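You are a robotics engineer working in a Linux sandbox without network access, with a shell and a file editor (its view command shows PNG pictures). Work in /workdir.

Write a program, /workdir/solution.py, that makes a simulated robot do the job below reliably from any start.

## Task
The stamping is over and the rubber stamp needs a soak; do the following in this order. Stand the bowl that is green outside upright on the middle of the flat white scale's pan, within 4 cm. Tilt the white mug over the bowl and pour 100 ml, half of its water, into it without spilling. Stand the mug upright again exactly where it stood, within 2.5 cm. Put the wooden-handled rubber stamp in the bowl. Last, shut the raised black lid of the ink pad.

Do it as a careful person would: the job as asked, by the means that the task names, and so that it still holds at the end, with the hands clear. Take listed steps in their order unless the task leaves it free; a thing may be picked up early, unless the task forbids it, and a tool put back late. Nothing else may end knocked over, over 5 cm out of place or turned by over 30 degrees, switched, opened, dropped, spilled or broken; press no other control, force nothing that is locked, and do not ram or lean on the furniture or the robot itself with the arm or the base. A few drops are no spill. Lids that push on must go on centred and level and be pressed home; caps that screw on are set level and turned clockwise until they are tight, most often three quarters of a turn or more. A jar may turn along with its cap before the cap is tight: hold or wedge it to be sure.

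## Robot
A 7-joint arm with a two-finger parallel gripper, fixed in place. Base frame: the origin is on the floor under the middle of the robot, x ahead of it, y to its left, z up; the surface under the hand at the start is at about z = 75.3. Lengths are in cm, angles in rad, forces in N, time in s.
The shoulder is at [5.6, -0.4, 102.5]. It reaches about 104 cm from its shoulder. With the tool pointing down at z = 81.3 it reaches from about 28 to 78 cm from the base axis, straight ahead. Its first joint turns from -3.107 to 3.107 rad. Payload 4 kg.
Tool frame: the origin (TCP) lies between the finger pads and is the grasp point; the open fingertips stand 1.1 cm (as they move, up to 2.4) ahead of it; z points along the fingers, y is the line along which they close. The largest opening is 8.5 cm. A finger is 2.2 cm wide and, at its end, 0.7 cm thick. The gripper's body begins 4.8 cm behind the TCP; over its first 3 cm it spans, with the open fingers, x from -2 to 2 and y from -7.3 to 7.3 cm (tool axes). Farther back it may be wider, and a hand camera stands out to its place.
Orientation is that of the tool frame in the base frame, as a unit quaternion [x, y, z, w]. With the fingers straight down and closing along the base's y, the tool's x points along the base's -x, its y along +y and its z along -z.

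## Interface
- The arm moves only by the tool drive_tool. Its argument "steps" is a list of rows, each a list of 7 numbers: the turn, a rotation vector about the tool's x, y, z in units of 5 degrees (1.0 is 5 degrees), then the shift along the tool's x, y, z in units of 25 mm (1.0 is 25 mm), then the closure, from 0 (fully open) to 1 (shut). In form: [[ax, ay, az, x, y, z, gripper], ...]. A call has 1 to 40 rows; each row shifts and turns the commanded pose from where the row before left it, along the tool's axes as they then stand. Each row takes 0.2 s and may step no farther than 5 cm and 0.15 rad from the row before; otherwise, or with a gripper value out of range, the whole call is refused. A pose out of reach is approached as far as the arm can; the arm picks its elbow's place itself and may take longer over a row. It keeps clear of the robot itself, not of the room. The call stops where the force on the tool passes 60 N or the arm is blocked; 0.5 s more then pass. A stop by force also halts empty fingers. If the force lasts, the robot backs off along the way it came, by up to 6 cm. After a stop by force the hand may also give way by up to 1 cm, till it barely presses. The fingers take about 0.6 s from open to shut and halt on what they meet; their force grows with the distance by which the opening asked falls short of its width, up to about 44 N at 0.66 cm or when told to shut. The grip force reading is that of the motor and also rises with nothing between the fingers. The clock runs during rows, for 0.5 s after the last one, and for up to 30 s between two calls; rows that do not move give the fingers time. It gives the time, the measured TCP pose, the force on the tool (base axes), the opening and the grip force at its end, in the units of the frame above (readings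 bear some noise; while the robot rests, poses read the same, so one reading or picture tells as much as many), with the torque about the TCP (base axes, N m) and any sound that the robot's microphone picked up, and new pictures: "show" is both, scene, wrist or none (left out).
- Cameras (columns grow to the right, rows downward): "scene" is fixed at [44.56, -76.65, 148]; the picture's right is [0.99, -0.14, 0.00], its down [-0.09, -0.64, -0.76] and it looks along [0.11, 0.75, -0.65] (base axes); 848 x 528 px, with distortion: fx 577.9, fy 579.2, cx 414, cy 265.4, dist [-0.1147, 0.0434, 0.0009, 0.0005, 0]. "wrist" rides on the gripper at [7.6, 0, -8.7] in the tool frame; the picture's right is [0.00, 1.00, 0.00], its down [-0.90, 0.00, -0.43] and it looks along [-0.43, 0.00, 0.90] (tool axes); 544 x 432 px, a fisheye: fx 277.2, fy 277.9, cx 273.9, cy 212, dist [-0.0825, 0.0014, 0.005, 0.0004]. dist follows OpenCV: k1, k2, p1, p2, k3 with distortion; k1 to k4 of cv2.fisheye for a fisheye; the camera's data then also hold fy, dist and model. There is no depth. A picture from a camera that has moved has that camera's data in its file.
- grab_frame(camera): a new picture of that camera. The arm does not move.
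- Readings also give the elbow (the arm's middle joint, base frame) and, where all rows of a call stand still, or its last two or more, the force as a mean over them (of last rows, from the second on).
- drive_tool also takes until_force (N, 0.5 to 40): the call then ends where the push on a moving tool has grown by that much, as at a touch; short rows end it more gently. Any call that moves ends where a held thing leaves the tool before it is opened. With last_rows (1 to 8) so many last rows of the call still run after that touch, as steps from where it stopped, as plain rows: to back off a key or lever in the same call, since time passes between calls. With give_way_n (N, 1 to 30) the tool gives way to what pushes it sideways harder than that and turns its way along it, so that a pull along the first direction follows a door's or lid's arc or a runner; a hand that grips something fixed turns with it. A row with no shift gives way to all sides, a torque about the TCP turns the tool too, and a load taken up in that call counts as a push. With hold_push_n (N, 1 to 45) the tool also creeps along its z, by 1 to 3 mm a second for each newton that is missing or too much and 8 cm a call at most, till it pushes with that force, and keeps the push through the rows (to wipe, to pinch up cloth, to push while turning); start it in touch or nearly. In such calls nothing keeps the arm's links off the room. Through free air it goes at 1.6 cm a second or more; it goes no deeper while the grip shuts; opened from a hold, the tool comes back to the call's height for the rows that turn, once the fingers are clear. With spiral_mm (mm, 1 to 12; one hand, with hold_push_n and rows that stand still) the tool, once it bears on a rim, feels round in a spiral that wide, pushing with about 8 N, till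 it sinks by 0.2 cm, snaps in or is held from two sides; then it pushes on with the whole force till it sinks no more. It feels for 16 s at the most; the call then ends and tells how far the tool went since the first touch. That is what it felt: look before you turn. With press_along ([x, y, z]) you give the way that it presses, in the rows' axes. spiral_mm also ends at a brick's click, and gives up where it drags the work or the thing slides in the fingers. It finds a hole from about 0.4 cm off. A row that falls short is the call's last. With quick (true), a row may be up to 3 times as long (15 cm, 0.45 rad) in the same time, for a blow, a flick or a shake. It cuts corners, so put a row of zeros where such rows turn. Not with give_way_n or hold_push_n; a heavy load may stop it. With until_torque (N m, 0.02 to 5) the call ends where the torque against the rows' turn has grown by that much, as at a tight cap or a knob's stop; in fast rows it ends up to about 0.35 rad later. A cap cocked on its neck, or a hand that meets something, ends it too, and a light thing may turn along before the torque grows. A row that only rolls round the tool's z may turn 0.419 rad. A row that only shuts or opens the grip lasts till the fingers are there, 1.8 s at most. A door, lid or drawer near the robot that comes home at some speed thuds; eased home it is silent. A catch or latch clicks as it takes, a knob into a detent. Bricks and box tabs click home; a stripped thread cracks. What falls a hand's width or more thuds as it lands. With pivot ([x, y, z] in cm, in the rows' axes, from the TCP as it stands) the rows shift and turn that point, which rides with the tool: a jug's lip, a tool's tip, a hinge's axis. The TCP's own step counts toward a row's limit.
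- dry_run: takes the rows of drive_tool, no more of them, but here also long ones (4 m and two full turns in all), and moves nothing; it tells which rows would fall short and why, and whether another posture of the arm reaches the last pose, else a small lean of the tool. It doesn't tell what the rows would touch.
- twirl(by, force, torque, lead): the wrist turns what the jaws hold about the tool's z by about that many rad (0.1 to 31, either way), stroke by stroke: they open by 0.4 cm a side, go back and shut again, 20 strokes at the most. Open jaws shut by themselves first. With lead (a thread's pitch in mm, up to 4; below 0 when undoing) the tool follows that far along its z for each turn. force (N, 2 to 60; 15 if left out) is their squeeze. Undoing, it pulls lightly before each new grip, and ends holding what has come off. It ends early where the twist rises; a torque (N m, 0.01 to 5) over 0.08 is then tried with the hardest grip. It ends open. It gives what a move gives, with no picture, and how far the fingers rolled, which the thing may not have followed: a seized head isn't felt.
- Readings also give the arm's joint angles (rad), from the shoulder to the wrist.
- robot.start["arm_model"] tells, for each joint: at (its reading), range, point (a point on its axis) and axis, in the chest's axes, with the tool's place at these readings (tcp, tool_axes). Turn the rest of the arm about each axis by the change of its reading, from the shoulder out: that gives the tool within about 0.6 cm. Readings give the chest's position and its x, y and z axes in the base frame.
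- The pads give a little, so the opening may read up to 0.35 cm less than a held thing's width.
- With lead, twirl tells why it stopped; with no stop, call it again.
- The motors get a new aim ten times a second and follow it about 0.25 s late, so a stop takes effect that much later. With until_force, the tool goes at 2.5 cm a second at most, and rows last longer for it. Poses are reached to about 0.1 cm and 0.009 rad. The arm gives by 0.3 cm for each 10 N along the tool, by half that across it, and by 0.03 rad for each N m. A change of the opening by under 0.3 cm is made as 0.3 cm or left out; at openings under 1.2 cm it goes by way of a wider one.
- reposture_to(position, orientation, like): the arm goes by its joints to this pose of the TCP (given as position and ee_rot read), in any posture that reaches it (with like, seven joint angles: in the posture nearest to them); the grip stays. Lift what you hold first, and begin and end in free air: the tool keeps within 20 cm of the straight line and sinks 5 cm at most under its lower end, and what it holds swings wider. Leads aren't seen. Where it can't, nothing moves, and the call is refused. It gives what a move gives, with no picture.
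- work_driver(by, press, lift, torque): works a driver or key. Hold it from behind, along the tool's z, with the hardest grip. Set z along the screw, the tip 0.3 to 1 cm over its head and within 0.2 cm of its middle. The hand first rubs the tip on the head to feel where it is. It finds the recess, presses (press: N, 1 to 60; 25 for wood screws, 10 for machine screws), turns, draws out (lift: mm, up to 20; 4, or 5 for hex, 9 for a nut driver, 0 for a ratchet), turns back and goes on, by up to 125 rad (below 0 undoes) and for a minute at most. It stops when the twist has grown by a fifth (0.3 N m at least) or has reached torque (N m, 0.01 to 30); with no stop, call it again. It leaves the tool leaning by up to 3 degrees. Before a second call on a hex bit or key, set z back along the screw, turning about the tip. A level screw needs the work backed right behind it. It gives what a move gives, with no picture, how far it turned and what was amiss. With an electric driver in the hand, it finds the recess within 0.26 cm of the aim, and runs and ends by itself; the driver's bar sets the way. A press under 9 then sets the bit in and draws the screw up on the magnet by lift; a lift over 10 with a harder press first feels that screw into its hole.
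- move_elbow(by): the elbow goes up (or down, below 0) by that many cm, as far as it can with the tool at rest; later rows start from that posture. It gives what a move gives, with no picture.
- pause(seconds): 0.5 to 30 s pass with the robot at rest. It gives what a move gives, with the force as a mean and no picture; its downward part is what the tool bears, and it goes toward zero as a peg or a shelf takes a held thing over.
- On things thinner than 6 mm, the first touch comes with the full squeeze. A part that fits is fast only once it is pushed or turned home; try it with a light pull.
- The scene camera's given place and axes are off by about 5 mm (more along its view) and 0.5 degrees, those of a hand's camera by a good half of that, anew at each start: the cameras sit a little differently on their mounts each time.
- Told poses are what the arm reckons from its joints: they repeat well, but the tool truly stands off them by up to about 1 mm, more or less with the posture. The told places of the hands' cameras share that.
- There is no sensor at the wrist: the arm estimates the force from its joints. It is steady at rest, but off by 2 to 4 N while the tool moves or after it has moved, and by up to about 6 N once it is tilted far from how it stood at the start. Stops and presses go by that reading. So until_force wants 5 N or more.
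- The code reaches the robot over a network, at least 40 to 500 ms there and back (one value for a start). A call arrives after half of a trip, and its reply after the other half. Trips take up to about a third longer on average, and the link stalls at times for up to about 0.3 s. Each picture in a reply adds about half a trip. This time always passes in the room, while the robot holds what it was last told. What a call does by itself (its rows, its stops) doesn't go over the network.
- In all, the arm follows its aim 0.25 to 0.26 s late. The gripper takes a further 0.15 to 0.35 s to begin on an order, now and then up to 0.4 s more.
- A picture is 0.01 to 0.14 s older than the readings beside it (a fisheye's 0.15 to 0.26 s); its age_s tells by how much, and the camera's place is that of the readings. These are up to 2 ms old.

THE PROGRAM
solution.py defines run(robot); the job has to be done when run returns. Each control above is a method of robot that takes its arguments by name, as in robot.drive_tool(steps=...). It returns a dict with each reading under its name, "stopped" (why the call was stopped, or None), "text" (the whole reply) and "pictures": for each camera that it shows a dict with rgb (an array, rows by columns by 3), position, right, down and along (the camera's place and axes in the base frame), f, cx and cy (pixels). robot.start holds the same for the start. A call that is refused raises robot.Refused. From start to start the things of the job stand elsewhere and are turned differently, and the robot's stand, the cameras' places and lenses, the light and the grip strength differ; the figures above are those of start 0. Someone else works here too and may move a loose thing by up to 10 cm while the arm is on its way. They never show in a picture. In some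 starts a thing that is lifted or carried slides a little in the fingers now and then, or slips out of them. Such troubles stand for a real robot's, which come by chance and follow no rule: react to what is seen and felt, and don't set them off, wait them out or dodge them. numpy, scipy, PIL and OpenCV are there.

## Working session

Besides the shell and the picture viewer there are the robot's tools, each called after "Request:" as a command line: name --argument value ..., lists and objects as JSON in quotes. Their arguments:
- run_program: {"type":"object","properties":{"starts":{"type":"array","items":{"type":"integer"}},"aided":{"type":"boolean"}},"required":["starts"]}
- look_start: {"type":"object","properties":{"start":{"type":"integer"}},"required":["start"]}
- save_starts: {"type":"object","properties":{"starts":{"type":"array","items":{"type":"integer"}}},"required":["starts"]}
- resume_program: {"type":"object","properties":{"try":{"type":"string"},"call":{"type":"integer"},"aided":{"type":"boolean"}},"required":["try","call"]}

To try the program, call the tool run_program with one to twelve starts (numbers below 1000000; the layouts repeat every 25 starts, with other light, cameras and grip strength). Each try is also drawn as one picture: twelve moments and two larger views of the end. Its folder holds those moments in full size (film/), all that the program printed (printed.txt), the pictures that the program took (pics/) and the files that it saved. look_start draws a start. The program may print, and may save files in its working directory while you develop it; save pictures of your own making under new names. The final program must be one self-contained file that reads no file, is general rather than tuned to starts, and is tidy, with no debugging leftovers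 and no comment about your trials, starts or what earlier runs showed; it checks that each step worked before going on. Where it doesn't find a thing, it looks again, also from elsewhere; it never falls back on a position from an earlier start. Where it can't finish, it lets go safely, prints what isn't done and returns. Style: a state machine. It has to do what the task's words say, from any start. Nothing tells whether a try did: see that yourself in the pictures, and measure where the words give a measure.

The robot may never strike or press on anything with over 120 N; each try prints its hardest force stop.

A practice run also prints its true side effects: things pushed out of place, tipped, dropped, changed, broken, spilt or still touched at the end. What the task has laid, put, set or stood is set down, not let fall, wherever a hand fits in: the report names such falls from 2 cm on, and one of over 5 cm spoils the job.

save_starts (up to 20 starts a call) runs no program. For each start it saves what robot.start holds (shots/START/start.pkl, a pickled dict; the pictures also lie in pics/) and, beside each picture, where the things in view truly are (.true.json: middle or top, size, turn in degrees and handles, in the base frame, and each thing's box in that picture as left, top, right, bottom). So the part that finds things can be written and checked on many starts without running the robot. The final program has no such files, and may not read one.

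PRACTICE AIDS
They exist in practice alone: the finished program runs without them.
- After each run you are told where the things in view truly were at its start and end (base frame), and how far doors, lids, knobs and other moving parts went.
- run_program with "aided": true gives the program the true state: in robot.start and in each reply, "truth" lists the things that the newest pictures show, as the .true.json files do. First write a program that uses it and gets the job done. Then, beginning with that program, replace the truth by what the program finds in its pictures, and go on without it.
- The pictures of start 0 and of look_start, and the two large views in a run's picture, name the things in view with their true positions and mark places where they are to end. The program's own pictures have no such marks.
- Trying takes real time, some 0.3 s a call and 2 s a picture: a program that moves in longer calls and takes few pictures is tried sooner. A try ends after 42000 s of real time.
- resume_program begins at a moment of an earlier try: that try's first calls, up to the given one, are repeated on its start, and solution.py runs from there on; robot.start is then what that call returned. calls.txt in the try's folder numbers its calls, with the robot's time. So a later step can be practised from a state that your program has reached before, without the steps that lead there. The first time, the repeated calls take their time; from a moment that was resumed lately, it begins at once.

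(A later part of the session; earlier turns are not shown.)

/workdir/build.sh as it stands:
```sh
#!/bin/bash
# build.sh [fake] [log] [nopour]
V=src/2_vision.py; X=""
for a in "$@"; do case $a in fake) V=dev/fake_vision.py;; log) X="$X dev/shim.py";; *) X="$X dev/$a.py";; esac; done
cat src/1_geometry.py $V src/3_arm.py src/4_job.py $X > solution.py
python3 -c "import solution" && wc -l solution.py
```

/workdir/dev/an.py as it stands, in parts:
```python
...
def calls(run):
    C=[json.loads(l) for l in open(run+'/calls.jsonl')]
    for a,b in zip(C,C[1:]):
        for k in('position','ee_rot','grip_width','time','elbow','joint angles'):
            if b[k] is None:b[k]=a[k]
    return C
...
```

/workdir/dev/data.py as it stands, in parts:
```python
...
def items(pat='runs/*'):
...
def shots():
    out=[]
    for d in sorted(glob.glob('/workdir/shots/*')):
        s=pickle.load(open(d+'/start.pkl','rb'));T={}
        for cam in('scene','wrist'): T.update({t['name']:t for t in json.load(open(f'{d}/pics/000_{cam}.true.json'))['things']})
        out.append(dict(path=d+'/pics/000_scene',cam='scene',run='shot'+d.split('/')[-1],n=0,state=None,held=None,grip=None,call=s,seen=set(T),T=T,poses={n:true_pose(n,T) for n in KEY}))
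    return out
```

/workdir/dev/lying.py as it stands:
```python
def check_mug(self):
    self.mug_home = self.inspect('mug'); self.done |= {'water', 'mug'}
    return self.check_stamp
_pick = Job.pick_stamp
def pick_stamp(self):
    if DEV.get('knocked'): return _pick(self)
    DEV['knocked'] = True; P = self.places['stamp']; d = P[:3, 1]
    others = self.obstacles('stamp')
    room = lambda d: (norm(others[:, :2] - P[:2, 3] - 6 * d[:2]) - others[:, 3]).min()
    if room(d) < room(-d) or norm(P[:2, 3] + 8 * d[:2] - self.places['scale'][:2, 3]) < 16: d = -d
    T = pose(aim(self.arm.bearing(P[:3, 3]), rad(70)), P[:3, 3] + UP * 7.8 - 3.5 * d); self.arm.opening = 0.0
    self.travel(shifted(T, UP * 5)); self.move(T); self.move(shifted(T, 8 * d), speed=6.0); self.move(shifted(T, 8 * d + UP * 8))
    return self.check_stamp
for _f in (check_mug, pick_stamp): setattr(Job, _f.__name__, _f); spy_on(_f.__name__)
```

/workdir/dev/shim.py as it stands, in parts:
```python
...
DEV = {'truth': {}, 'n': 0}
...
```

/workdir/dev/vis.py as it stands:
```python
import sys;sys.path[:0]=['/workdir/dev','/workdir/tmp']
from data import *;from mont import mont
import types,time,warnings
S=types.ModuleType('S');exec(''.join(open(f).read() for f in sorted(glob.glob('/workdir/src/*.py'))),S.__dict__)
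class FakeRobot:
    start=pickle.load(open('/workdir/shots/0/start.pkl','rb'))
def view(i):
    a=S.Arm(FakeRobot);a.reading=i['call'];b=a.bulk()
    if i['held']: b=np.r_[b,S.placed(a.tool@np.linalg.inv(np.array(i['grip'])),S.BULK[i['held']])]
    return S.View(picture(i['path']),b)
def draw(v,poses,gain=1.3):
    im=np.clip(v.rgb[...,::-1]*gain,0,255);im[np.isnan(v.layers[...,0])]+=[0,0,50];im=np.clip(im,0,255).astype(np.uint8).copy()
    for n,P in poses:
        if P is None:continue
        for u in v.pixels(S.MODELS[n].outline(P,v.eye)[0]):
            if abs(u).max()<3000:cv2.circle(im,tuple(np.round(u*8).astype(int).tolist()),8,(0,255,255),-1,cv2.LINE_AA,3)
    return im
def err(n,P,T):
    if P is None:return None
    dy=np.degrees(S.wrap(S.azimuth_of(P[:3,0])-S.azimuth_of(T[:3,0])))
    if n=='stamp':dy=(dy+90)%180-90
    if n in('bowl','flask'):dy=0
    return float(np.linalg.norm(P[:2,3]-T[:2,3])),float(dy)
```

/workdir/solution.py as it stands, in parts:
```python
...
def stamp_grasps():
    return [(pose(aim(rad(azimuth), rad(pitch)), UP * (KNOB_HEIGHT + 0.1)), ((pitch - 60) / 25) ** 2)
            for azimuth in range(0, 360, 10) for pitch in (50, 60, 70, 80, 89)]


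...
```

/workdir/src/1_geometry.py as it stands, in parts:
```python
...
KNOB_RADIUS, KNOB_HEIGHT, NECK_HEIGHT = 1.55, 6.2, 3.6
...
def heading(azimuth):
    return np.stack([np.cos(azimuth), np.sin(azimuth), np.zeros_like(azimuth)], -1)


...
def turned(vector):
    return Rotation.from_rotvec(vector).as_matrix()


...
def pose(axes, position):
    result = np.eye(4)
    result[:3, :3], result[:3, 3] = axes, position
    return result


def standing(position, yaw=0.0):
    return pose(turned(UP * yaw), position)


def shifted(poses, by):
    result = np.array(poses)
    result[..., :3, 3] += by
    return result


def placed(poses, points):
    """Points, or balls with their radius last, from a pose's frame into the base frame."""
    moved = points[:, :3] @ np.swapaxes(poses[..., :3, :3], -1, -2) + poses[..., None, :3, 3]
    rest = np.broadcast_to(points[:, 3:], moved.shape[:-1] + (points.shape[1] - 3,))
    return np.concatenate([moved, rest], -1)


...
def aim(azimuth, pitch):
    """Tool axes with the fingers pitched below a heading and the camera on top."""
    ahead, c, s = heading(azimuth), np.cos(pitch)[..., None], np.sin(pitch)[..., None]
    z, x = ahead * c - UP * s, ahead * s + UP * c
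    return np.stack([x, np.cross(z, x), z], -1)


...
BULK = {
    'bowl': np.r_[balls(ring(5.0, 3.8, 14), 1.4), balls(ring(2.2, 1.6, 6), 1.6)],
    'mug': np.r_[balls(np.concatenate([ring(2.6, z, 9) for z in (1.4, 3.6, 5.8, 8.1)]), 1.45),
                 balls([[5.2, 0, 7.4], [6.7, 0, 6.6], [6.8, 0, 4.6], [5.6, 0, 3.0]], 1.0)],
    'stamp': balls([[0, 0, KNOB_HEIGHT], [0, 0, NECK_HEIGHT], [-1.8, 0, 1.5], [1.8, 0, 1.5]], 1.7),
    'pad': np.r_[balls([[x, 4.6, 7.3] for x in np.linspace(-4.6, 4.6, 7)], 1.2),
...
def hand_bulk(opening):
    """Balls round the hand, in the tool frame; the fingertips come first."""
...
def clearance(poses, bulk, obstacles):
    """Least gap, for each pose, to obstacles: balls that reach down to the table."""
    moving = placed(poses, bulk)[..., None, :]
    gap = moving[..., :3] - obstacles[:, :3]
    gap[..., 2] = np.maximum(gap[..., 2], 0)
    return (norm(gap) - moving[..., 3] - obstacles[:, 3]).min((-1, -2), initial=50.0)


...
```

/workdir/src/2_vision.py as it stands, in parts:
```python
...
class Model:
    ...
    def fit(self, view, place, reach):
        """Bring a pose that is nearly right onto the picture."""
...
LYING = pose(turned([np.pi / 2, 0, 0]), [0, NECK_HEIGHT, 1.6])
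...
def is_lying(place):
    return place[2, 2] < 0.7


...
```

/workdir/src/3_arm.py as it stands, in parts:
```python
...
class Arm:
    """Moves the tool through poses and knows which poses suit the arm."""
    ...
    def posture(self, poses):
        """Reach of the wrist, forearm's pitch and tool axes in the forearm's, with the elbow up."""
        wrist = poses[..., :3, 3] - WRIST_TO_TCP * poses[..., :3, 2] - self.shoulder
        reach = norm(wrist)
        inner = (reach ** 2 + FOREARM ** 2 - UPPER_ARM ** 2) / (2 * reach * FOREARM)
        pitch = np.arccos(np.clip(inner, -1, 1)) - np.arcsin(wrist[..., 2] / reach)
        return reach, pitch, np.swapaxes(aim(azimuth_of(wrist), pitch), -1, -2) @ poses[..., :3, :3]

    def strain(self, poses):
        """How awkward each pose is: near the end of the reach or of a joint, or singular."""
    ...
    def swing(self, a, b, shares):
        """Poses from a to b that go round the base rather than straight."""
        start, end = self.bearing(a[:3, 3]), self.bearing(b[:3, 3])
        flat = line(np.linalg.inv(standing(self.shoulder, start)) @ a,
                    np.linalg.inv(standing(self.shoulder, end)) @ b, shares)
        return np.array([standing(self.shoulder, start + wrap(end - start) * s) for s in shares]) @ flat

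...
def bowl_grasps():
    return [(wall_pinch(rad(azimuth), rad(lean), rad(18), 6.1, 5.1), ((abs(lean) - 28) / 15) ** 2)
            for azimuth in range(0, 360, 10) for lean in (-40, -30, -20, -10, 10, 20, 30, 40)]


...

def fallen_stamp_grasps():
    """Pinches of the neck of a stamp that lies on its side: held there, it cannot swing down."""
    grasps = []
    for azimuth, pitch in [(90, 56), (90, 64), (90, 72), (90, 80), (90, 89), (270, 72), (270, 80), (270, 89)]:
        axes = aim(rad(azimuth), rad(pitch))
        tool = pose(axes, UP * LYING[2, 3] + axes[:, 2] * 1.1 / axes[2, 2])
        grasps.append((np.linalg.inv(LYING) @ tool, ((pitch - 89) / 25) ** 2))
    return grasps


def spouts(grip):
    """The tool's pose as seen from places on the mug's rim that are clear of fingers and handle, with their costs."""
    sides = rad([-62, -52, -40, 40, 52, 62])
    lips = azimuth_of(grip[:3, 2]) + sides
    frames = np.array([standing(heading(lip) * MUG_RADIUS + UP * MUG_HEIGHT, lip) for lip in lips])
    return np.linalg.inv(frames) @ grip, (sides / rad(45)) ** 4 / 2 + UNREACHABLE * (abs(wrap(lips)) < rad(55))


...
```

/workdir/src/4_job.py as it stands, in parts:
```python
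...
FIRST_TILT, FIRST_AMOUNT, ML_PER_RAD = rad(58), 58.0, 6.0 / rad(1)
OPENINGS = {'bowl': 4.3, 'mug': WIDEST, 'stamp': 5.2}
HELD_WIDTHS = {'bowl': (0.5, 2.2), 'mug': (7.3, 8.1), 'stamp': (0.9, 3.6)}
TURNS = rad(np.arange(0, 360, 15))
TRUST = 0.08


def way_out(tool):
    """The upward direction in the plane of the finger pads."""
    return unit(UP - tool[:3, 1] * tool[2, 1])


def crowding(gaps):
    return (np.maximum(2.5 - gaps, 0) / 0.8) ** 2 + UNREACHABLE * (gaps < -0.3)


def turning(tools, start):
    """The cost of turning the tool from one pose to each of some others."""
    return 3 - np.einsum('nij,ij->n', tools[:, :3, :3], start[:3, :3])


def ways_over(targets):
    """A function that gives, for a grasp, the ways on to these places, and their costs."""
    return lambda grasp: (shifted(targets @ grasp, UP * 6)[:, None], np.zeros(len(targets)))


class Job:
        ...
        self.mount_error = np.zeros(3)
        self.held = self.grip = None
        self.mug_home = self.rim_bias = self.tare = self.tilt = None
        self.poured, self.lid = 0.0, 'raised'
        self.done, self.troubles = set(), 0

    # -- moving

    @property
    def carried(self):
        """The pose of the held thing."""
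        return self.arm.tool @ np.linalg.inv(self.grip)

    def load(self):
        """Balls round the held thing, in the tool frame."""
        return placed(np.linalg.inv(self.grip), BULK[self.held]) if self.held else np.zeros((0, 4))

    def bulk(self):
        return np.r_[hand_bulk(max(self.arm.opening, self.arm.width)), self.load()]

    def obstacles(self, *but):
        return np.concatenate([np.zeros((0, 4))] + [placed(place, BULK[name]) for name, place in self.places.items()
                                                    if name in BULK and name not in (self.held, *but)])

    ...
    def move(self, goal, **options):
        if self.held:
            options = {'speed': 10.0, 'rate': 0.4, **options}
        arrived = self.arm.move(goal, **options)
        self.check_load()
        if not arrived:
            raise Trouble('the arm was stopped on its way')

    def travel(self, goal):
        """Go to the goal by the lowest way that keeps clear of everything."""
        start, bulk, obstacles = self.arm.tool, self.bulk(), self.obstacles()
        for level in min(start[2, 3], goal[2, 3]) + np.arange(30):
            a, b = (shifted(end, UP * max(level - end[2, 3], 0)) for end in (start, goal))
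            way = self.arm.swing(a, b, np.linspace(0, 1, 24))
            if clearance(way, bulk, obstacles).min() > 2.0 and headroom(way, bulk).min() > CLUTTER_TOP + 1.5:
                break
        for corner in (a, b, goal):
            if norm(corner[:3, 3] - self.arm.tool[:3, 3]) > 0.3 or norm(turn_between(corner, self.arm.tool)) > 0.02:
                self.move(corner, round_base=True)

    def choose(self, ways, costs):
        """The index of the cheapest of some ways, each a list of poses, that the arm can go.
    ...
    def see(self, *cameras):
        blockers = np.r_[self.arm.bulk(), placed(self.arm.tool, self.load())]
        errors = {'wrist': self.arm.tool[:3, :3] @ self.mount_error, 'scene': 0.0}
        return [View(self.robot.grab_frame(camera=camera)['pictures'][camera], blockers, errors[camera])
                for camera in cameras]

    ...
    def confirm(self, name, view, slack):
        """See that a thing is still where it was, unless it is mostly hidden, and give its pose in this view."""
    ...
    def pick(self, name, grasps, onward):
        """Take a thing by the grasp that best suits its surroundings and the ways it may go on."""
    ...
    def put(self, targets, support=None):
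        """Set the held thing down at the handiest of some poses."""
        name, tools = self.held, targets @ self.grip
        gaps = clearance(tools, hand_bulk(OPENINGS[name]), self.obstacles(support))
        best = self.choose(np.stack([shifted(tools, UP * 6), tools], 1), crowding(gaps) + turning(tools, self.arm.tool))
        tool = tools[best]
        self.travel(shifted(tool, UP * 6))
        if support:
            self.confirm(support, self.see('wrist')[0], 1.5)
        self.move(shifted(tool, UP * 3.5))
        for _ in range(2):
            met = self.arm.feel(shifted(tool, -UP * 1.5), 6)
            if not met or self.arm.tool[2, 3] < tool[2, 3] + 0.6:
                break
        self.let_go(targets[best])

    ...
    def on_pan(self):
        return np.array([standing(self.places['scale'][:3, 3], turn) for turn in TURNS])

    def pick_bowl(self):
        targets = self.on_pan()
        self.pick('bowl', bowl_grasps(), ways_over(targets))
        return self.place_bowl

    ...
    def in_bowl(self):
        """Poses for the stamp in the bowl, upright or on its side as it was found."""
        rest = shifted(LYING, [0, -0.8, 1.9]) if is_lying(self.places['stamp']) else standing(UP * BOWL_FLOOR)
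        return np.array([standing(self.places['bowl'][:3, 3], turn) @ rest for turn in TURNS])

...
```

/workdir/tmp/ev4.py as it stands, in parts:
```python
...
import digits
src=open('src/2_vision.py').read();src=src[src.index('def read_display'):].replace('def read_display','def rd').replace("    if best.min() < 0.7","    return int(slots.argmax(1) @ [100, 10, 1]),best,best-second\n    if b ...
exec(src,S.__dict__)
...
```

```bash
cd /workdir
python3 - <<'E'
import json,glob,numpy as np
for d in ['runs/022_start326','runs/022_start337']:
    on=False;print(d)
    for l in open(d+'/calls.jsonl'):
        c=json.loads(l)
        if c['state']=='place_stamp': on=True
        if on and c['state']!='place_stamp' and c['pics']: on=False
        elif not on or c['call']=='dry_run': continue
        t=c.get('truth') or {}
        s={k:(t[k].get('centre'),t[k].get('yaw')) for k in ('rubber stamp','weighing bowl') if k in t}
        print('  ',c['n'],c['state'][:7],c['rows'],c['position'],c['grip_width'],c['ft_force'],(c['stopped'] or '')[:18],*s.values())
E
cat > tmp/ev11.py <<'E'
import sys,pickle;sys.path.insert(0,'dev')
from vis import *
from numpy import radians as rad
UP=S.UP
def neck(list_):
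    out=[]
    for az,p in list_:
        ax=S.aim(rad(az),rad(p)); lean=np.arccos(-ax[2,2])
        s=max(0,(1.25+1.6*np.sin(lean))/np.cos(lean)-1.8) if az>180 else 0
        s+=0.5*abs(np.cos(rad(az)))/0.26
        out.append(np.linalg.inv(S.LYING)@S.pose(ax,UP*1.6+[0,-s,0]+ax[:,2]*1.1/ax[2,2]))
    return out
def rests(tilts): return [S.pose(S.turned([-rad(t),0,0]),[0,-1.0,3.4+1.8*rad(t)])@S.shifted(S.LYING,-1.6*UP) for t in tilts]
old=[(90,56),(90,64),(90,72),(90,80),(90,89),(270,72),(270,80),(270,89)]
wide=[(a,p) for a in (90,270) for p in (50,56,64,72,80,89)]
wider=[(a+d,p) for a,p in wide for d in(-15,0,15)]
knob=[np.linalg.inv(S.LYING)@S.pose(S.aim(rad(a),rad(p)),np.array([0,-2.6,2.7])) for a in range(0,360,15) if abs(np.sin(rad(a)))>0.6 for p in (53,65,77,89)]
V={'now':(neck(old),rests([0])),'tilt':(neck(old),rests([0,20,40])),'wide':(neck(wide),rests([0,20,40])),'wider':(neck(wider),rests([0,20,40])),'knob':(knob,rests([0])),'knobtilt':(knob,rests([0,20,40]))}
rng=np.random.default_rng(0);res={k:[] for k in V};lay=[]
for i in shots():
    n=int(i['run'][4:])
    if n>24 or any(i['poses'][k] is None for k in('stamp','scale')): continue
    class R: start=i['call']
    arm=S.Arm(R);P={k:v for k,v in i['poses'].items() if v is not None};P['bowl']=S.standing(P['scale'][:3,3])
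    obs=np.concatenate([S.placed(P[k],S.BULK[k]) for k in P if k in S.BULK and k!='stamp'])
    on={}
    for k,(G,RS) in V.items():
        T=np.array([S.standing(P['bowl'][:3,3],t)@r for t in S.TURNS for r in RS])
        on[k]=[arm.strain(T@g).min()<30 for g in G]
    for _ in range(16):
        c=P['stamp'][:3,3]+S.heading(np.array(rng.uniform(0,6.28)))*rng.uniform(1,6);st=S.standing(c,rng.uniform(0,6.28))@S.LYING
        if S.clearance(st[None],S.BULK['stamp'],obs)[0]<0: continue
        lay.append(n)
        for k,(G,RS) in V.items():
            T=np.array([st@g for g in G]);over=np.array([S.shifted(t,S.way_out(t)*5) for t in T])
            ok=(np.maximum(arm.strain(T),arm.strain(over))<30)&(np.minimum(S.clearance(T,S.hand_bulk(5.2),obs),S.clearance(over,S.hand_bulk(5.2),obs))>-0.3)&on[k]
            res[k].append(ok.any())
lay=np.array(lay)
for k,r in res.items(): r=np.array(r);print(k,len(r),r.mean().round(3),{int(n):int((~r[lay==n]).sum()) for n in np.unique(lay[~r])})
E
OMP_NUM_THREADS=1 python3 tmp/ev11.py
```

```text
runs/022_start326
   84 place_s 5 [57.29, -58.23, 83.76] 2.24 [0.7, -0.3, -0.7] 
   85 place_s 32 [78.83, -24.63, 87.34] 2.24 [-0.5, -0.7, 0.5] 
   86 place_s 0 None None None  ([79.5, -25.1, 85.9], 61.0) ([78.4, -24.5, 79.3], 149.0)
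   87 place_s 2 [78.78, -24.59, 85.0] 2.24 [0.1, 0.0, 0.2] 
   88 place_s 26 [78.85, -24.61, 81.63] 2.24 [-0.4, -0.5, 2.2] stopped in row 20:
   89 place_s 6 [78.8, -24.58, 81.63] 5.2 [0.0, -0.7, 1.4] 
   90 place_s 8 [78.75, -24.58, 87.67] 5.2 [-0.3, -1.0, -0.5] 
   92 check_s 4 [74.38, -23.02, 95.32] 8.48 [-0.3, -1.9, 0.8] 
   93 check_s 0 None None None  ([79.5, -25.0, 80.2], 63.0) ([78.5, -24.6, 79.3], 149.0)
runs/022_start337
   84 place_s 7 [41.95, 5.49, 86.77] 2.27 [0.6, -1.4, -1.3] 
   85 place_s 15 [60.84, 2.34, 87.42] 2.27 [-0.6, -0.1, -0.2] 
   86 place_s 0 None None None  ([61.0, 2.5, 86.3], 148.0) ([60.6, 1.8, 79.3], 79.0)
   87 place_s 2 [60.85, 2.36, 84.94] 2.27 [0.2, -1.0, 0.2] 
   88 place_s 26 [60.95, 2.53, 81.19] 2.27 [1.8, 0.4, 1.4] stopped in row 23:
   89 place_s 6 [60.95, 2.52, 81.19] 5.24 [1.3, 0.1, 1.0] 
   90 place_s 8 [60.9, 2.57, 87.22] 5.24 [0.4, 0.5, -1.6] 
   92 check_s 15 [56.18, 1.67, 95.34] 8.52 [1.4, 0.3, -0.8] 
   93 check_s 0 None None None  ([61.1, 2.7, 80.1], 148.0) ([60.6, 1.8, 79.3], 80.0)
now 381 0.596 {0: 9, 1: 4, 3: 4, 4: 10, 5: 1, 6: 1, 7: 6, 8: 10, 9: 10, 10: 13, 11: 5, 13: 2, 15: 10, 16: 10, 17: 9, 18: 2, 19: 10, 20: 9, 22: 14, 23: 11, 24: 4}
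tilt 381 0.709 {0: 2, 1: 4, 4: 10, 5: 1, 8: 4, 9: 7, 10: 13, 11: 5, 13: 2, 15: 10, 16: 10, 17: 3, 18: 1, 19: 5, 20: 9, 22: 14, 23: 11}
wide 381 0.793 {0: 1, 1: 1, 4: 9, 5: 1, 8: 4, 9: 4, 10: 8, 11: 5, 13: 2, 15: 6, 16: 8, 17: 1, 18: 1, 19: 2, 20: 5, 22: 11, 23: 10}
wider 381 0.887 {0: 1, 4: 4, 5: 1, 8: 1, 10: 6, 11: 2, 13: 2, 15: 5, 16: 4, 18: 1, 19: 2, 20: 3, 22: 5, 23: 6}
knob 381 0.969 {4: 1, 10: 5, 16: 1, 22: 3, 23: 1, 24: 1}
knobtilt 381 0.971 {4: 1, 10: 5, 16: 1, 22: 3, 23: 1}
```

```bash
cd /workdir && python3 - <<'E'
def sub(f,a,b):
    s=open(f).read(); assert s.count(a)==1,(f,a,s.count(a)); open(f,'w').write(s.replace(a,b))
G,V,A,J=['src/%s.py'%n for n in('1_geometry','2_vision','3_arm','4_job')]
s=open(A).read()
old=s[s.index('def fallen_stamp_grasps'):s.index('def spouts')]
sub(A,old,'''def fallen_stamp_grasps():
    """Pinches across a stamp that lies on its side: of the knob or, steadier, of the neck where the fingers fit."""
    grasps = []
    for azimuth in (*range(45, 136, 15), *range(225, 316, 15)):
        for pitch in (53, 65, 77, 89):
            height = NECK_HEIGHT if azimuth == 90 or azimuth == 270 and pitch > 70 else KNOB_HEIGHT
            axes = aim(rad(azimuth), rad(pitch))
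            tool = pose(axes, placed(LYING, UP[None] * height)[0] + axes[:, 2] * 1.1 / axes[2, 2])
            grasps.append((np.linalg.inv(LYING) @ tool, ((pitch - 89) / 25) ** 2 + height))
    return grasps


''')
sub(J,"'stamp': 5.2}","'stamp': 4.8}")
sub(J,"'stamp': (0.9, 3.6)}","'stamp': (1.2, 3.6)}")
sub(J,"shifted(LYING, [0, -0.8, 1.9])","shifted(LYING, UP * 2.2)")
sub(J,'''    def load(self):''','''    @property
    def sag(self):
        """How much lower the held thing may come to hang: a stamp taken on its side can swing down."""
        return 5.0 if self.held and is_lying(self.places[self.held]) else 0.0

    def load(self):''')
sub(J,"            way = self.arm.swing(a, b, np.linspace(0, 1, 24))\n","            way = shifted(self.arm.swing(a, b, np.linspace(0, 1, 24)), -UP * self.sag)\n")
sub(J,'''        name, tools = self.held, targets @ self.grip
        gaps = clearance(tools, hand_bulk(OPENINGS[name]), self.obstacles(support))
        best = self.choose(np.stack([shifted(tools, UP * 6), tools], 1), crowding(gaps) + turning(tools, self.arm.tool))
        tool = tools[best]
        self.travel(shifted(tool, UP * 6))
        if support:
            self.confirm(support, self.see('wrist')[0], 1.5)
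        self.move(shifted(tool, UP * 3.5))
''','''        tools = targets @ self.grip
        ways = np.stack([shifted(tools, UP * (6 + self.sag)), tools], 1)
        gaps = clearance(tools, hand_bulk(OPENINGS[self.held]), self.obstacles(support))
        best = self.choose(ways, crowding(gaps) + turning(tools, self.arm.tool))
        over, tool = ways[best]
        self.travel(over)
        if support:
            self.confirm(support, self.see('wrist')[0], 1.5)
        self.move(shifted(over, -UP * 2.5))
''')
sub(J,'''def ways_over(targets):
    """A function that gives, for a grasp, the ways on to these places, and their costs."""
    return lambda grasp: (shifted(targets @ grasp, UP * 6)[:, None], np.zeros(len(targets)))
''','''def ways_over(targets, height=6.0):
    """A function that gives, for a grasp, the ways on to these places, and their costs."""
    return lambda grasp: (shifted(targets @ grasp, UP * height)[:, None], np.zeros(len(targets)))
''')
sub(J,'''        targets = self.on_pan()
        self.pick('bowl', bowl_grasps(), ways_over(targets))
''','''        self.pick('bowl', bowl_grasps(), ways_over(self.on_pan()))
''')
E
sed -n '/def pick_stamp/,/def place_stamp/p' src/4_job.py
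cat > tmp/ev12.py <<'E'
import sys,pickle;sys.path.insert(0,'dev')
from vis import *
from numpy import radians as rad
UP=S.UP
for i in shots():
    if int(i['run'][4:]) not in (7,9,19): continue
    class R: start=i['call']
    arm=S.Arm(R);b=S.standing(i['poses']['scale'][:3,3])
    T=np.array([S.standing(b[:3,3],t)@S.shifted(S.LYING,UP*2.2) for t in S.TURNS])
    for g,c in S.fallen_stamp_grasps()[12:16]:
        print(i['run'],[round(float(arm.posture(S.shifted(T@g,UP*h))[0].min()),1) for h in(0,6,11)],end=' | ')
    print()
E
OMP_NUM_THREADS=1 python3 tmp/ev12.py
```

```text
    def pick_stamp(self):
        grasps = fallen_stamp_grasps() if is_lying(self.places['stamp']) else stamp_grasps()
        self.pick('stamp', grasps, ways_over(self.in_bowl()))
        return self.place_stamp

    def place_stamp(self):
shot19 [66.3, 67.0, 67.9] | shot19 [72.4, 73.3, 74.3] | shot19 [79.0, 79.9, 81.0] | shot19 [85.7, 86.6, 87.7] | 
shot7 [66.3, 67.0, 67.9] | shot7 [72.4, 73.3, 74.4] | shot7 [79.0, 79.9, 81.0] | shot7 [85.7, 86.6, 87.7] | 
shot9 [66.3, 66.9, 67.9] | shot9 [72.4, 73.3, 74.3] | shot9 [79.0, 79.9, 81.0] | shot9 [85.7, 86.6, 87.7] | 
```

```bash
cd /workdir && sed -i 's/def ways_over(targets, height=6.0):/def ways_over(targets):/; s/shifted(targets @ grasp, UP \* height)/shifted(targets @ grasp, UP * 6)/' src/4_job.py && python3 - <<'E'
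s=open('dev/lying.py').read()
s=s.replace("    DEV['knocked'] = True;","""    if self.places['scale'][0, 3] < 85:
        DEV['knocked'] = True
        g = [(pose(aim(rad(a), rad(65)), UP * KNOB_HEIGHT - aim(rad(a), rad(65))[:, 2] * 1.2), 0) for a in (90, 270)]
        self.pick('stamp', g, ways_over(self.in_bowl()))
        knob = [x for x, c in fallen_stamp_grasps() if c > 6]
        want = np.linalg.inv(LYING) @ pose(aim(rad(270), rad(65)), [0, -2.1, 2.7])
        self.grip = min(knob, key=lambda x: np.abs(x - want).sum())
        self.places['stamp'] = standing(self.places['stamp'][:3, 3]) @ LYING
        return self.place_stamp
    DEV['knocked'] = True;""")
open('dev/lying.py','w').write(s)
E
./build.sh log lying
```

```text
1289 solution.py
```

Request:
run_program --starts '[332,369,359,368,337]' --aided true

```text
start 332: the program ran to its end; ended at 235 s after 123 calls; force stops 0; side effects: none; picture: runs/023_start332/film.png
truly, at the start (base frame, cm): weighing bowl middle [82.0, 5.0, 77.5], turned 180.0 degrees; table scale pan top [88.0, -24.7, 76.8], turned 0.0 degrees; mug middle [66.2, -4.8, 79.7], turned 5.0 degrees; rubber stamp middle [53.3, -42.9, 78.9], turned 20.0 degrees; ink pad lid middle [55.4, -27.9, 79.6], turned to 100.0 degrees (shut 0.0, open 180.0); ink pad middle [55.7, -33.2, 75.8], turned 4.0 degrees; flask cup middle [38.0, -57.0, 94.2], turned 180.0 degrees; batch card middle [55.5, -13.5, 75.1], turned -2.0 degrees; sponge middle [43.0, -2.0, 76.6]; vacuum flask middle [38.0, -57.0, 85.4], turned 180.0 degrees; lid middle [71.0, -16.0, 78.6], turned -172.0 degrees; sample box middle [71.0, -16.0, 76.9], turned -172.0 degrees; marker cap middle [42.8, 6.5, 75.9], turned 105.0 degrees
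truly, at the end (base frame, cm): weighing bowl middle [88.5, -24.4, 79.3], turned -167.0 degrees; mug middle [66.2, -4.8, 79.7], turned 5.0 degrees; rubber stamp middle [88.8, -24.0, 79.9], turned 108.0 degrees; ink pad lid middle [55.7, -33.1, 77.2], turned to -0.0 degrees (shut 0.0, open 180.0); lid middle [71.0, -16.0, 78.6], turned -172.0 degrees; sample box middle [71.0, -16.0, 76.9], turned -172.0 degrees; batch card middle [55.5, -13.5, 75.1], turned -2.0 degrees; ink pad middle [55.7, -33.2, 75.8], turned 4.0 degrees; table scale middle [88.0, -26.5, 75.9], turned 0.0 degrees; sponge middle [43.0, -2.0, 76.6]; fitted cord lock slider middle [90.7, -7.7, 75.3], slid to -0.0 (shut 0.0, open 0.3); finished cord lock middle [91.5, -7.5, 75.3], turned -80.0 degrees; finished cord lock middle [89.5, -2.5, 75.3], turned -115.0 degrees
truly, parts that move: ink pad lid turns from 0 (shut) to 180 (open) degrees: 100 at the start, -0 to 100 on the way, -0 at the end; fitted cord lock slider slides from 0 (shut) to 3 (open) mm: -0 at the start, -0 to -0 on the way, -0 at the end; table scale tare button slides from 0 (shut) to 2 (open) mm: -0 at the start, -0 to -0 on the way, -0 at the end
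Done; the scale showed 0 ml.

start 369: the program ran to its end; ended at 188 s after 123 calls; force stops 0; side effects: none; picture: runs/023_start369/film.png
truly, at the start (base frame, cm): weighing bowl middle [82.0, 5.0, 77.5], turned 180.0 degrees; table scale pan top [88.0, -24.7, 76.8], turned 0.0 degrees; mug middle [66.0, -3.7, 79.7], turned -7.0 degrees; rubber stamp middle [72.8, -36.1, 78.9], turned 9.0 degrees; ink pad lid middle [55.4, -27.9, 79.6], turned to 100.0 degrees (shut 0.0, open 180.0); marker cap middle [42.8, 6.5, 75.9], turned 105.0 degrees; marker pen middle [47.8, 8.0, 75.9], turned 105.0 degrees; sponge middle [43.0, -2.0, 76.6]
truly, at the end (base frame, cm): weighing bowl middle [88.0, -25.6, 79.3], turned 179.0 degrees; table scale pan top [88.0, -24.7, 76.8], turned 0.0 degrees; mug middle [66.0, -3.7, 79.7], turned -7.0 degrees; rubber stamp middle [87.7, -26.0, 79.8], turned 25.0 degrees; ink pad lid middle [55.7, -33.1, 77.2], turned to -0.0 degrees (shut 0.0, open 180.0); lid middle [71.0, -16.0, 78.6], turned -172.0 degrees; sample box middle [71.0, -16.0, 76.9], turned -172.0 degrees; batch card middle [55.5, -13.5, 75.1], turned -2.0 degrees; ink pad middle [55.7, -33.2, 75.8], turned 4.0 degrees; table scale middle [88.0, -26.5, 75.9], turned 0.0 degrees; sponge middle [43.0, -2.0, 76.6]; fitted cord lock slider middle [90.7, -7.7, 75.3], slid to -0.0 (shut 0.0, open 0.3); finished cord lock middle [91.5, -7.5, 75.3], turned -80.0 degrees; fitted cord lock slider middle [88.7, -2.2, 75.3], slid to -0.0 (shut 0.0, open 0.3); finished cord lock middle [89.5, -2.5, 75.3], turned -115.0 degrees
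truly, parts that move: ink pad lid turns from 0 (shut) to 180 (open) degrees: 100 at the start, -0 to 100 on the way, -0 at the end; fitted cord lock slider slides from 0 (shut) to 3 (open) mm: -0 at the start, -0 to -0 on the way, -0 at the end; table scale tare button slides from 0 (shut) to 2 (open) mm: -0 at the start, -0 to -0 on the way, -0 at the end
Done; the scale showed 0 ml.

start 359: the program ran to its end; ended at 190 s after 123 calls; force stops 0; side effects: none; picture: runs/023_start359/film.png
truly, at the start (base frame, cm): weighing bowl middle [82.0, 5.0, 77.5], turned 180.0 degrees; table scale pan top [88.0, -24.7, 76.8], turned 0.0 degrees; mug middle [66.2, 2.0, 79.7], turned 180.0 degrees; rubber stamp middle [71.8, -39.3, 78.9], turned 72.0 degrees; ink pad lid middle [55.4, -27.9, 79.6], turned to 100.0 degrees (shut 0.0, open 180.0); marker pen middle [47.8, 8.0, 75.9], turned 105.0 degrees; marker cap middle [42.8, 6.5, 75.9], turned 105.0 degrees; sponge middle [43.0, -2.0, 76.6]; batch card middle [55.5, -13.5, 75.1], turned -2.0 degrees
truly, at the end (base frame, cm): weighing bowl middle [88.1, -24.3, 79.3], turned -169.0 degrees; table scale pan top [88.0, -24.7, 76.8], turned 0.0 degrees; mug middle [66.2, 2.0, 79.7], turned 180.0 degrees; rubber stamp middle [88.4, -23.8, 79.9], turned 106.0 degrees; ink pad lid middle [55.7, -33.1, 77.2], turned to -0.0 degrees (shut 0.0, open 180.0); lid middle [71.0, -16.0, 78.6], turned -172.0 degrees; sample box middle [71.0, -16.0, 76.9], turned -172.0 degrees; batch card middle [55.5, -13.5, 75.1], turned -2.0 degrees; ink pad middle [55.8, -33.2, 75.8], turned 4.0 degrees; table scale middle [88.0, -26.5, 75.9], turned 0.0 degrees; sponge middle [43.0, -2.0, 76.6]; fitted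 cord lock slider middle [90.7, -7.7, 75.3], slid to -0.0 (shut 0.0, open 0.3); finished cord lock middle [91.5, -7.5, 75.3], turned -80.0 degrees; fitted cord lock slider middle [88.7, -2.2, 75.3], slid to -0.0 (shut 0.0, open 0.3); finished cord lock middle [89.5, -2.5, 75.3], turned -115.0 degrees
truly, parts that move: ink pad lid turns from 0 (shut) to 180 (open) degrees: 100 at the start, -0 to 100 on the way, -0 at the end; table scale tare button slides from 0 (shut) to 2 (open) mm: -0 at the start, -0 to -0 on the way, -0 at the end; fitted cord lock slider slides from 0 (shut) to 3 (open) mm: -0 at the start, -0 to -0 on the way, -0 at the end
Done; the scale showed 0 ml.

start 368: the program ran to its end; ended at 179 s after 100 calls; force stops 0; side effects: none; picture: runs/023_start368/film.png
truly, at the start (base frame, cm): weighing bowl middle [77.0, 5.0, 77.5], turned 180.0 degrees; table scale pan top [83.0, -24.7, 76.8], turned 0.0 degrees; mug middle [61.2, 2.0, 79.7], turned 180.0 degrees; rubber stamp middle [48.4, -24.0, 78.9], turned -13.0 degrees; ink pad lid middle [50.4, -27.9, 79.6], turned to 100.0 degrees (shut 0.0, open 180.0); marker pen middle [42.8, 8.0, 75.9], turned 105.0 degrees; marker cap middle [37.8, 6.6, 75.9], turned 105.0 degrees; sponge middle [38.0, -2.0, 76.6]; batch card middle [50.5, -13.5, 75.1], turned -2.0 degrees; lid middle [66.0, -16.0, 78.6], turned -172.0 degrees
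truly, at the end (base frame, cm): weighing bowl middle [83.0, -25.3, 79.3], turned -176.0 degrees; table scale pan top [83.0, -24.7, 76.8], turned 0.0 degrees; mug middle [61.2, 2.0, 79.7], turned 180.0 degrees; rubber stamp middle [48.3, -24.0, 78.9], turned -12.0 degrees; ink pad lid middle [50.4, -27.9, 79.6], turned to 100.0 degrees (shut 0.0, open 180.0); ink pad middle [50.7, -33.2, 75.8], turned 4.0 degrees; batch card middle [50.5, -13.5, 75.1], turned -2.0 degrees; lid middle [66.0, -16.0, 78.6], turned -172.0 degrees; sample box middle [66.0, -16.0, 76.9], turned -172.0 degrees; sponge middle [38.0, -2.0, 76.6]; marker cap middle [37.8, 6.6, 75.9], turned 105.0 degrees; marker pen middle [42.8, 8.0, 75.9], turned 105.0 degrees; table scale middle [83.0, -26.5, 75.9], turned 0.0 degrees; vacuum flask middle [33.0, -57.0, 85.4], turned 180.0 degrees; fitted cord lock slider middle [85.7, -7.7, 75.3], slid to -0.0 (shut 0.0, open 0.3); table scale tare button middle [88.5, -35.1, 76.9], slid to -0.0 (shut 0.0, open 0.2)
truly, parts that move: ink pad lid turns from 0 (shut) to 180 (open) degrees: 100 at the start, 100 to 100 on the way, 100 at the end; table scale tare button slides from 0 (shut) to 2 (open) mm: -0 at the start, -0 to -0 on the way, -0 at the end; fitted cord lock slider slides from 0 (shut) to 3 (open) mm: -0 at the start, -0 to -0 on the way, -0 at the end
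place_stamp: no way is within reach
recover: no way is within reach
recover: no way is within reach
recover: no way is within reach
recover: no way is within reach
recover: no way is within reach
recover: no way is within reach
recover: no way is within reach
recover: no way is within reach
recover: no way is within reach
recover: no way is within reach
recover: no way is within reach
recover: no way is within reach
Not done: put the stamp in the bowl; shut the ink pad

start 337: the program ran to its end; ended at 180 s after 111 calls; force stops 0; side effects: none; picture: runs/023_start337/film.png
truly, at the start (base frame, cm): weighing bowl middle [90.0, 8.0, 77.5], turned 90.0 degrees; table scale pan top [60.3, 2.0, 76.8], turned -90.0 degrees; mug middle [81.3, 29.4, 79.7], turned 94.0 degrees; rubber stamp middle [42.1, 0.3, 78.9], turned -178.0 degrees; ink pad lid middle [57.1, 34.6, 79.6], turned to 100.0 degrees (shut 0.0, open 180.0); table scale tare button middle [49.9, -3.5, 76.9], slid to -0.0 (shut 0.0, open 0.2); table scale middle [58.5, 2.0, 75.9], turned -90.0 degrees; lid middle [69.0, 19.0, 78.6], turned 98.0 degrees; sample box middle [69.0, 19.0, 76.9], turned 98.0 degrees; lid middle [71.5, -13.0, 78.1], turned 95.0 degrees; spring tub middle [71.5, -13.0, 76.6], turned 95.0 degrees; fitted cord lock slider middle [77.4, -0.7, 75.3], slid to -0.0 (shut 0.0, open 0.3); finished cord lock middle [77.5, -1.5, 75.3], turned -170.0 degrees; ink pad middle [51.8, 34.3, 75.8], turned -86.0 degrees; finished cord lock middle [76.5, -7.0, 75.3], turned 50.0 degrees
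truly, at the end (base frame, cm): weighing bowl middle [60.7, 1.8, 79.3], turned 80.0 degrees; table scale pan top [60.3, 2.0, 76.8], turned -90.0 degrees; mug middle [81.3, 29.4, 79.7], turned 94.0 degrees; rubber stamp middle [59.6, 3.6, 80.6], turned -148.0 degrees; ink pad lid middle [51.9, 34.3, 77.2], turned to -0.0 degrees (shut 0.0, open 180.0); table scale middle [58.5, 2.0, 75.9], turned -90.0 degrees; table scale tare button middle [49.9, -3.5, 76.9], slid to -0.0 (shut 0.0, open 0.2); lid middle [69.0, 19.0, 78.6], turned 98.0 degrees; sample box middle [69.0, 19.0, 76.9], turned 98.0 degrees; ink pad middle [51.9, 34.3, 75.8], turned -86.0 degrees; lid middle [71.5, -13.0, 78.1], turned 95.0 degrees; fitted cord lock slider middle [77.4, -0.7, 75.3], slid to -0.0 (shut 0.0, open 0.3); finished cord lock middle [77.5, -1.5, 75.3], turned -170.0 degrees; spring tub middle [71.5, -13.0, 76.6], turned 95.0 degrees
truly, parts that move: ink pad lid turns from 0 (shut) to 180 (open) degrees: 100 at the start, -0 to 100 on the way, -0 at the end; table scale tare button slides from 0 (shut) to 2 (open) mm: -0 at the start, -0 to -0 on the way, -0 at the end; fitted cord lock slider slides from 0 (shut) to 3 (open) mm: -0 at the start, -0 to -0 on the way, -0 at the end
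Done; the scale showed 0 ml.
```

```bash
cd /workdir && python3 - <<'E'
import json,glob,numpy as np
for d in ['runs/023_start368','runs/023_start337','runs/023_start332']:
    on=False;print(d)
    for l in open(d+'/calls.jsonl'):
        c=json.loads(l)
        if c['state']=='place_stamp': on=True
        if not on: continue
        t=c.get('truth') or {}
        s={k:(t[k].get('centre'),t[k].get('yaw')) for k in ('rubber stamp','weighing bowl') if k in t}
        print('  ',c['n'],c['state'][:7],c['rows'],c['position'],c['grip_width'],c['ft_force'],(c['stopped'] or '')[:18],*s.values(),str(c['would fall short'])[:110] if c['call']=='dry_run' else '')
        if c['state']!='place_stamp' and (c['pics'] or c['state']=='recover'): break
E
grep -A3 "STATE check_stamp" runs/023_start337/log.txt | tail -8 | cut -c1-150
```

```text
runs/023_start368
runs/023_start337
   71 place_s 3 None None None  None
   72 place_s 7 [41.96, 1.15, 90.33] 3.12 [2.2, -0.5, -1.0]  
   73 place_s 15 [61.59, -0.04, 92.59] 3.12 [-0.6, 0.6, 0.8]  
   74 place_s 0 None None None  ([62.0, -0.8, 89.2], -150.0) ([60.8, 1.9, 79.3], 80.0) 
   75 place_s 2 [61.65, 0.18, 90.26] 3.12 [0.8, 0.5, 2.1]  
   76 place_s 40 [61.75, 0.07, 85.9] 3.12 [1.0, -1.0, 2.2] stopped in row 26: 
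   77 place_s 29 [61.75, 0.07, 85.86] 3.12 [0.4, -0.1, 2.3] stopped in row 4:  
   78 place_s 6 [61.73, 0.11, 85.81] 4.76 [0.1, -0.9, 1.2]  
   79 place_s 8 [61.74, 0.08, 91.88] 4.76 [1.8, -0.2, -1.4]  
   80 check_s 2 None None None  None
   81 check_s 14 [56.26, 1.8, 95.35] 8.52 [1.0, -0.5, -1.2]  
   82 check_s 0 None None None  ([59.6, 3.6, 80.6], -148.0) ([60.7, 1.8, 79.3], 80.0) 
runs/023_start332
   83 place_s 4 None None None  None
   84 place_s 9 [56.13, -49.3, 89.76] 3.24 [0.9, -0.2, 1.6]  
   85 place_s 38 [89.91, -23.38, 92.93] 3.24 [-0.4, -0.8, -2.6]  
   86 place_s 0 None None None  ([88.1, -24.0, 91.6], 106.0) ([88.5, -25.1, 79.3], -176.0) 
   87 place_s 3 [89.85, -23.62, 90.2] 3.24 [0.3, -0.3, -2.1]  
   88 place_s 40 [89.89, -23.54, 82.15] 3.2 [0.9, -0.8, -0.7]  
   89 place_s 11 [89.92, -23.67, 81.55] 3.2 [-0.8, -0.9, -0.3] stopped in row 8:  
   90 place_s 6 [89.95, -23.55, 81.55] 4.83 [0.1, -0.9, -1.6]  
   91 place_s 8 [89.97, -23.61, 87.6] 4.83 [0.2, -1.1, -1.2]  
   92 check_s 1 None None None  None
   93 check_s 5 [82.16, -23.05, 94.34] 8.51 [-0.2, -1.1, -2.0]  
   94 check_s 0 None None None  ([88.8, -24.0, 79.9], 108.0) ([88.5, -24.4, 79.3], -167.0) 
    find@57 bowl 1 best 0.52 old 0.51 d 0.2 [60.6, 1.92, 76.8, 0.0, 0.0]
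    find@61 stamp 1 best 0.73 old 0.73 d 0.9 [41.95, 0.4, 75.0, 1.4, 0.0]
  cpu 1.0 {'stamp': [41.95, 0.4, 75.0, 1.4, 0.0]} poured  tilt 
--
STATE check_stamp call 79 t 137.7 q [0.24, 0.61, 0.03, 1.54, 0.52, 0.92, -1.57]
    find@83 bowl 1 best 0.50 old 0.50 d 0.2 [60.75, 1.87, 76.8, 0.0, 0.0]
    find@83 stamp 2 best 0.38 old 0.26 d 5.6 [61.7, 0.25, 79.55, -146.0, 90.0]
    find@87 stamp 1 best 0.52 old 0.52 d 0.1 [61.75, 0.14, 79.55, -150.0, 90.0]
```

```bash
cd /workdir && python3 - <<'E'
def sub(f,a,b):
    s=open(f).read(); assert s.count(a)==1,(f,a,s.count(a)); open(f,'w').write(s.replace(a,b))
G,V,A,J=['src/%s.py'%n for n in('1_geometry','2_vision','3_arm','4_job')]
sub(J,"TRUST = 0.08\n","TRUST = 0.08\nSWING = 5.0\n")
sub(J,"return 5.0 if self.held and is_lying","return SWING if self.held and is_lying")
sub(J,'''        grasps = fallen_stamp_grasps() if is_lying(self.places['stamp']) else stamp_grasps()
        self.pick('stamp', grasps, ways_over(self.in_bowl()))
''','''        if is_lying(self.places['stamp']):
            self.pick('stamp', fallen_stamp_grasps(), ways_over(shifted(self.in_bowl(), UP * SWING)))
        else:
            self.pick('stamp', stamp_grasps(), ways_over(self.in_bowl()))
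''')
E
./build.sh && python3 - <<'E'
import ast,re,collections
src=open('/workdir/solution.py').read()
print([ (i+1,len(l)) for i,l in enumerate(src.split('\n')) if len(l)>120])
t=ast.parse(src)
defs=set()
for n in ast.walk(t):
    if isinstance(n,(ast.FunctionDef,ast.ClassDef)): defs.add(n.name)
for n in t.body:
    if isinstance(n,ast.Assign):
        for x in ast.walk(n.targets[0]):
            if isinstance(x,ast.Name): defs.add(x.id)
c=collections.Counter(re.findall(r'\w+',src))
print('once:',[d for d in defs if c[d]<2])
for f in ast.walk(t):
    if isinstance(f,ast.FunctionDef):
        st={x.id for x in ast.walk(f) if isinstance(x,ast.Name) and isinstance(x.ctx,ast.Store)}|{a.arg for a in f.args.args}
        ld={x.id for x in ast.walk(f) if isinstance(x,ast.Name) and isinstance(x.ctx,ast.Load)}
        if st-ld-{'_','self'}: print(f.name,st-ld)
attrs=set(re.findall(r'self\.(\w+)',src)); print([a for a in attrs if len(re.findall(r'\.'+a+r'\b',src))<2 and a not in defs])
E
sed -n '/^    # -- states/,$p' src/4_job.py | head -60
```

```text
1209 solution.py
[]
once: []
[]
    # -- states

    def survey(self):
        self.update([View(picture, self.arm.bulk()) for picture in self.robot.start['pictures'].values()])
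        self.move(shifted(self.arm.tool, UP * max(TABLE + 38 - self.arm.tool[2, 3], 0)))
        azimuth = self.arm.bearing(self.middle())
        spot = self.arm.shoulder + heading(azimuth) * 60
        self.arm.reposture(camera_over(np.r_[spot[:2], TABLE], 50, azimuth, rad(82)))
        glimpsed, self.places = self.places, {}
        self.update(self.see('wrist', 'scene'))
        self.places = {**glimpsed, **self.places}
        for name in ('scale', 'bowl', 'mug', 'stamp', 'pad'):
            if name not in self.places:
                self.search(name)
        return self.check_camera

    def check_camera(self):
        """Look down on a near thing from three sides: it seems to shift by the camera's error on its mount."""
        name = min(self.places.keys() & {'pad', 'mug', 'bowl'}, key=lambda one: norm(self.places[one][:2, 3]))
        spots, effects = [], []
        for side in rad([-75, 0, 75]):
            spots.extend(self.inspect(name, side, rad(90))[:2, 3])
            effects.extend(np.c_[np.eye(2), -self.arm.tool[:2, :3] @ CAMERA_PLANE.T])
        fit = np.linalg.lstsq(effects, spots, rcond=None)[0]
        if abs(effects @ fit - spots).max() > 0.3 or norm(fit[2:]) > 1.5:
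            raise Trouble(f'the views of the {name} do not agree')
        self.mount_error += fit[2:] @ CAMERA_PLANE
        return self.check_bowl

    def check_bowl(self):
        return self.check_mug if self.stands('bowl', self.inspect('scale'), 2.2) else self.pick_bowl

    def on_pan(self):
        return np.array([standing(self.places['scale'][:3, 3], turn) for turn in TURNS])

    def pick_bowl(self):
        self.pick('bowl', bowl_grasps(), ways_over(self.on_pan()))
        return self.place_bowl

    def place_bowl(self):
        self.put(self.on_pan(), 'scale')
        return self.check_bowl

    def check_mug(self):
        if apart(self.places['bowl'], self.places['scale']) > 3.0:
            return self.check_bowl
        if 'water' in self.done:
            return self.check_stamp if self.stands('mug', self.mug_home, 1.5) else self.pick_mug
        self.inspect('mug')
        return self.pick_mug

    def pours(self, grip):
        """Some poses of a pour, and its cost, for each place on the rim and each way that it may point."""
        lips = np.array([[pouring(self.places['bowl'], turn, rad(tilt)) for tilt in (0, 35, 70)] for turn in TURNS])
        tools, costs = spouts(grip)
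        return (lips @ tools[:, None, None]).reshape(-1, 3, 4, 4), np.repeat(costs, len(TURNS))

    def pick_mug(self):
        if 'water' in self.done:
            self.pick('mug', mug_grasps(), ways_over(self.mug_home[None]))
```

```bash
cd /workdir && cp -r src tmp/src_024 && cp solution.py tmp/final_024.py
```

```text
(no output)
```

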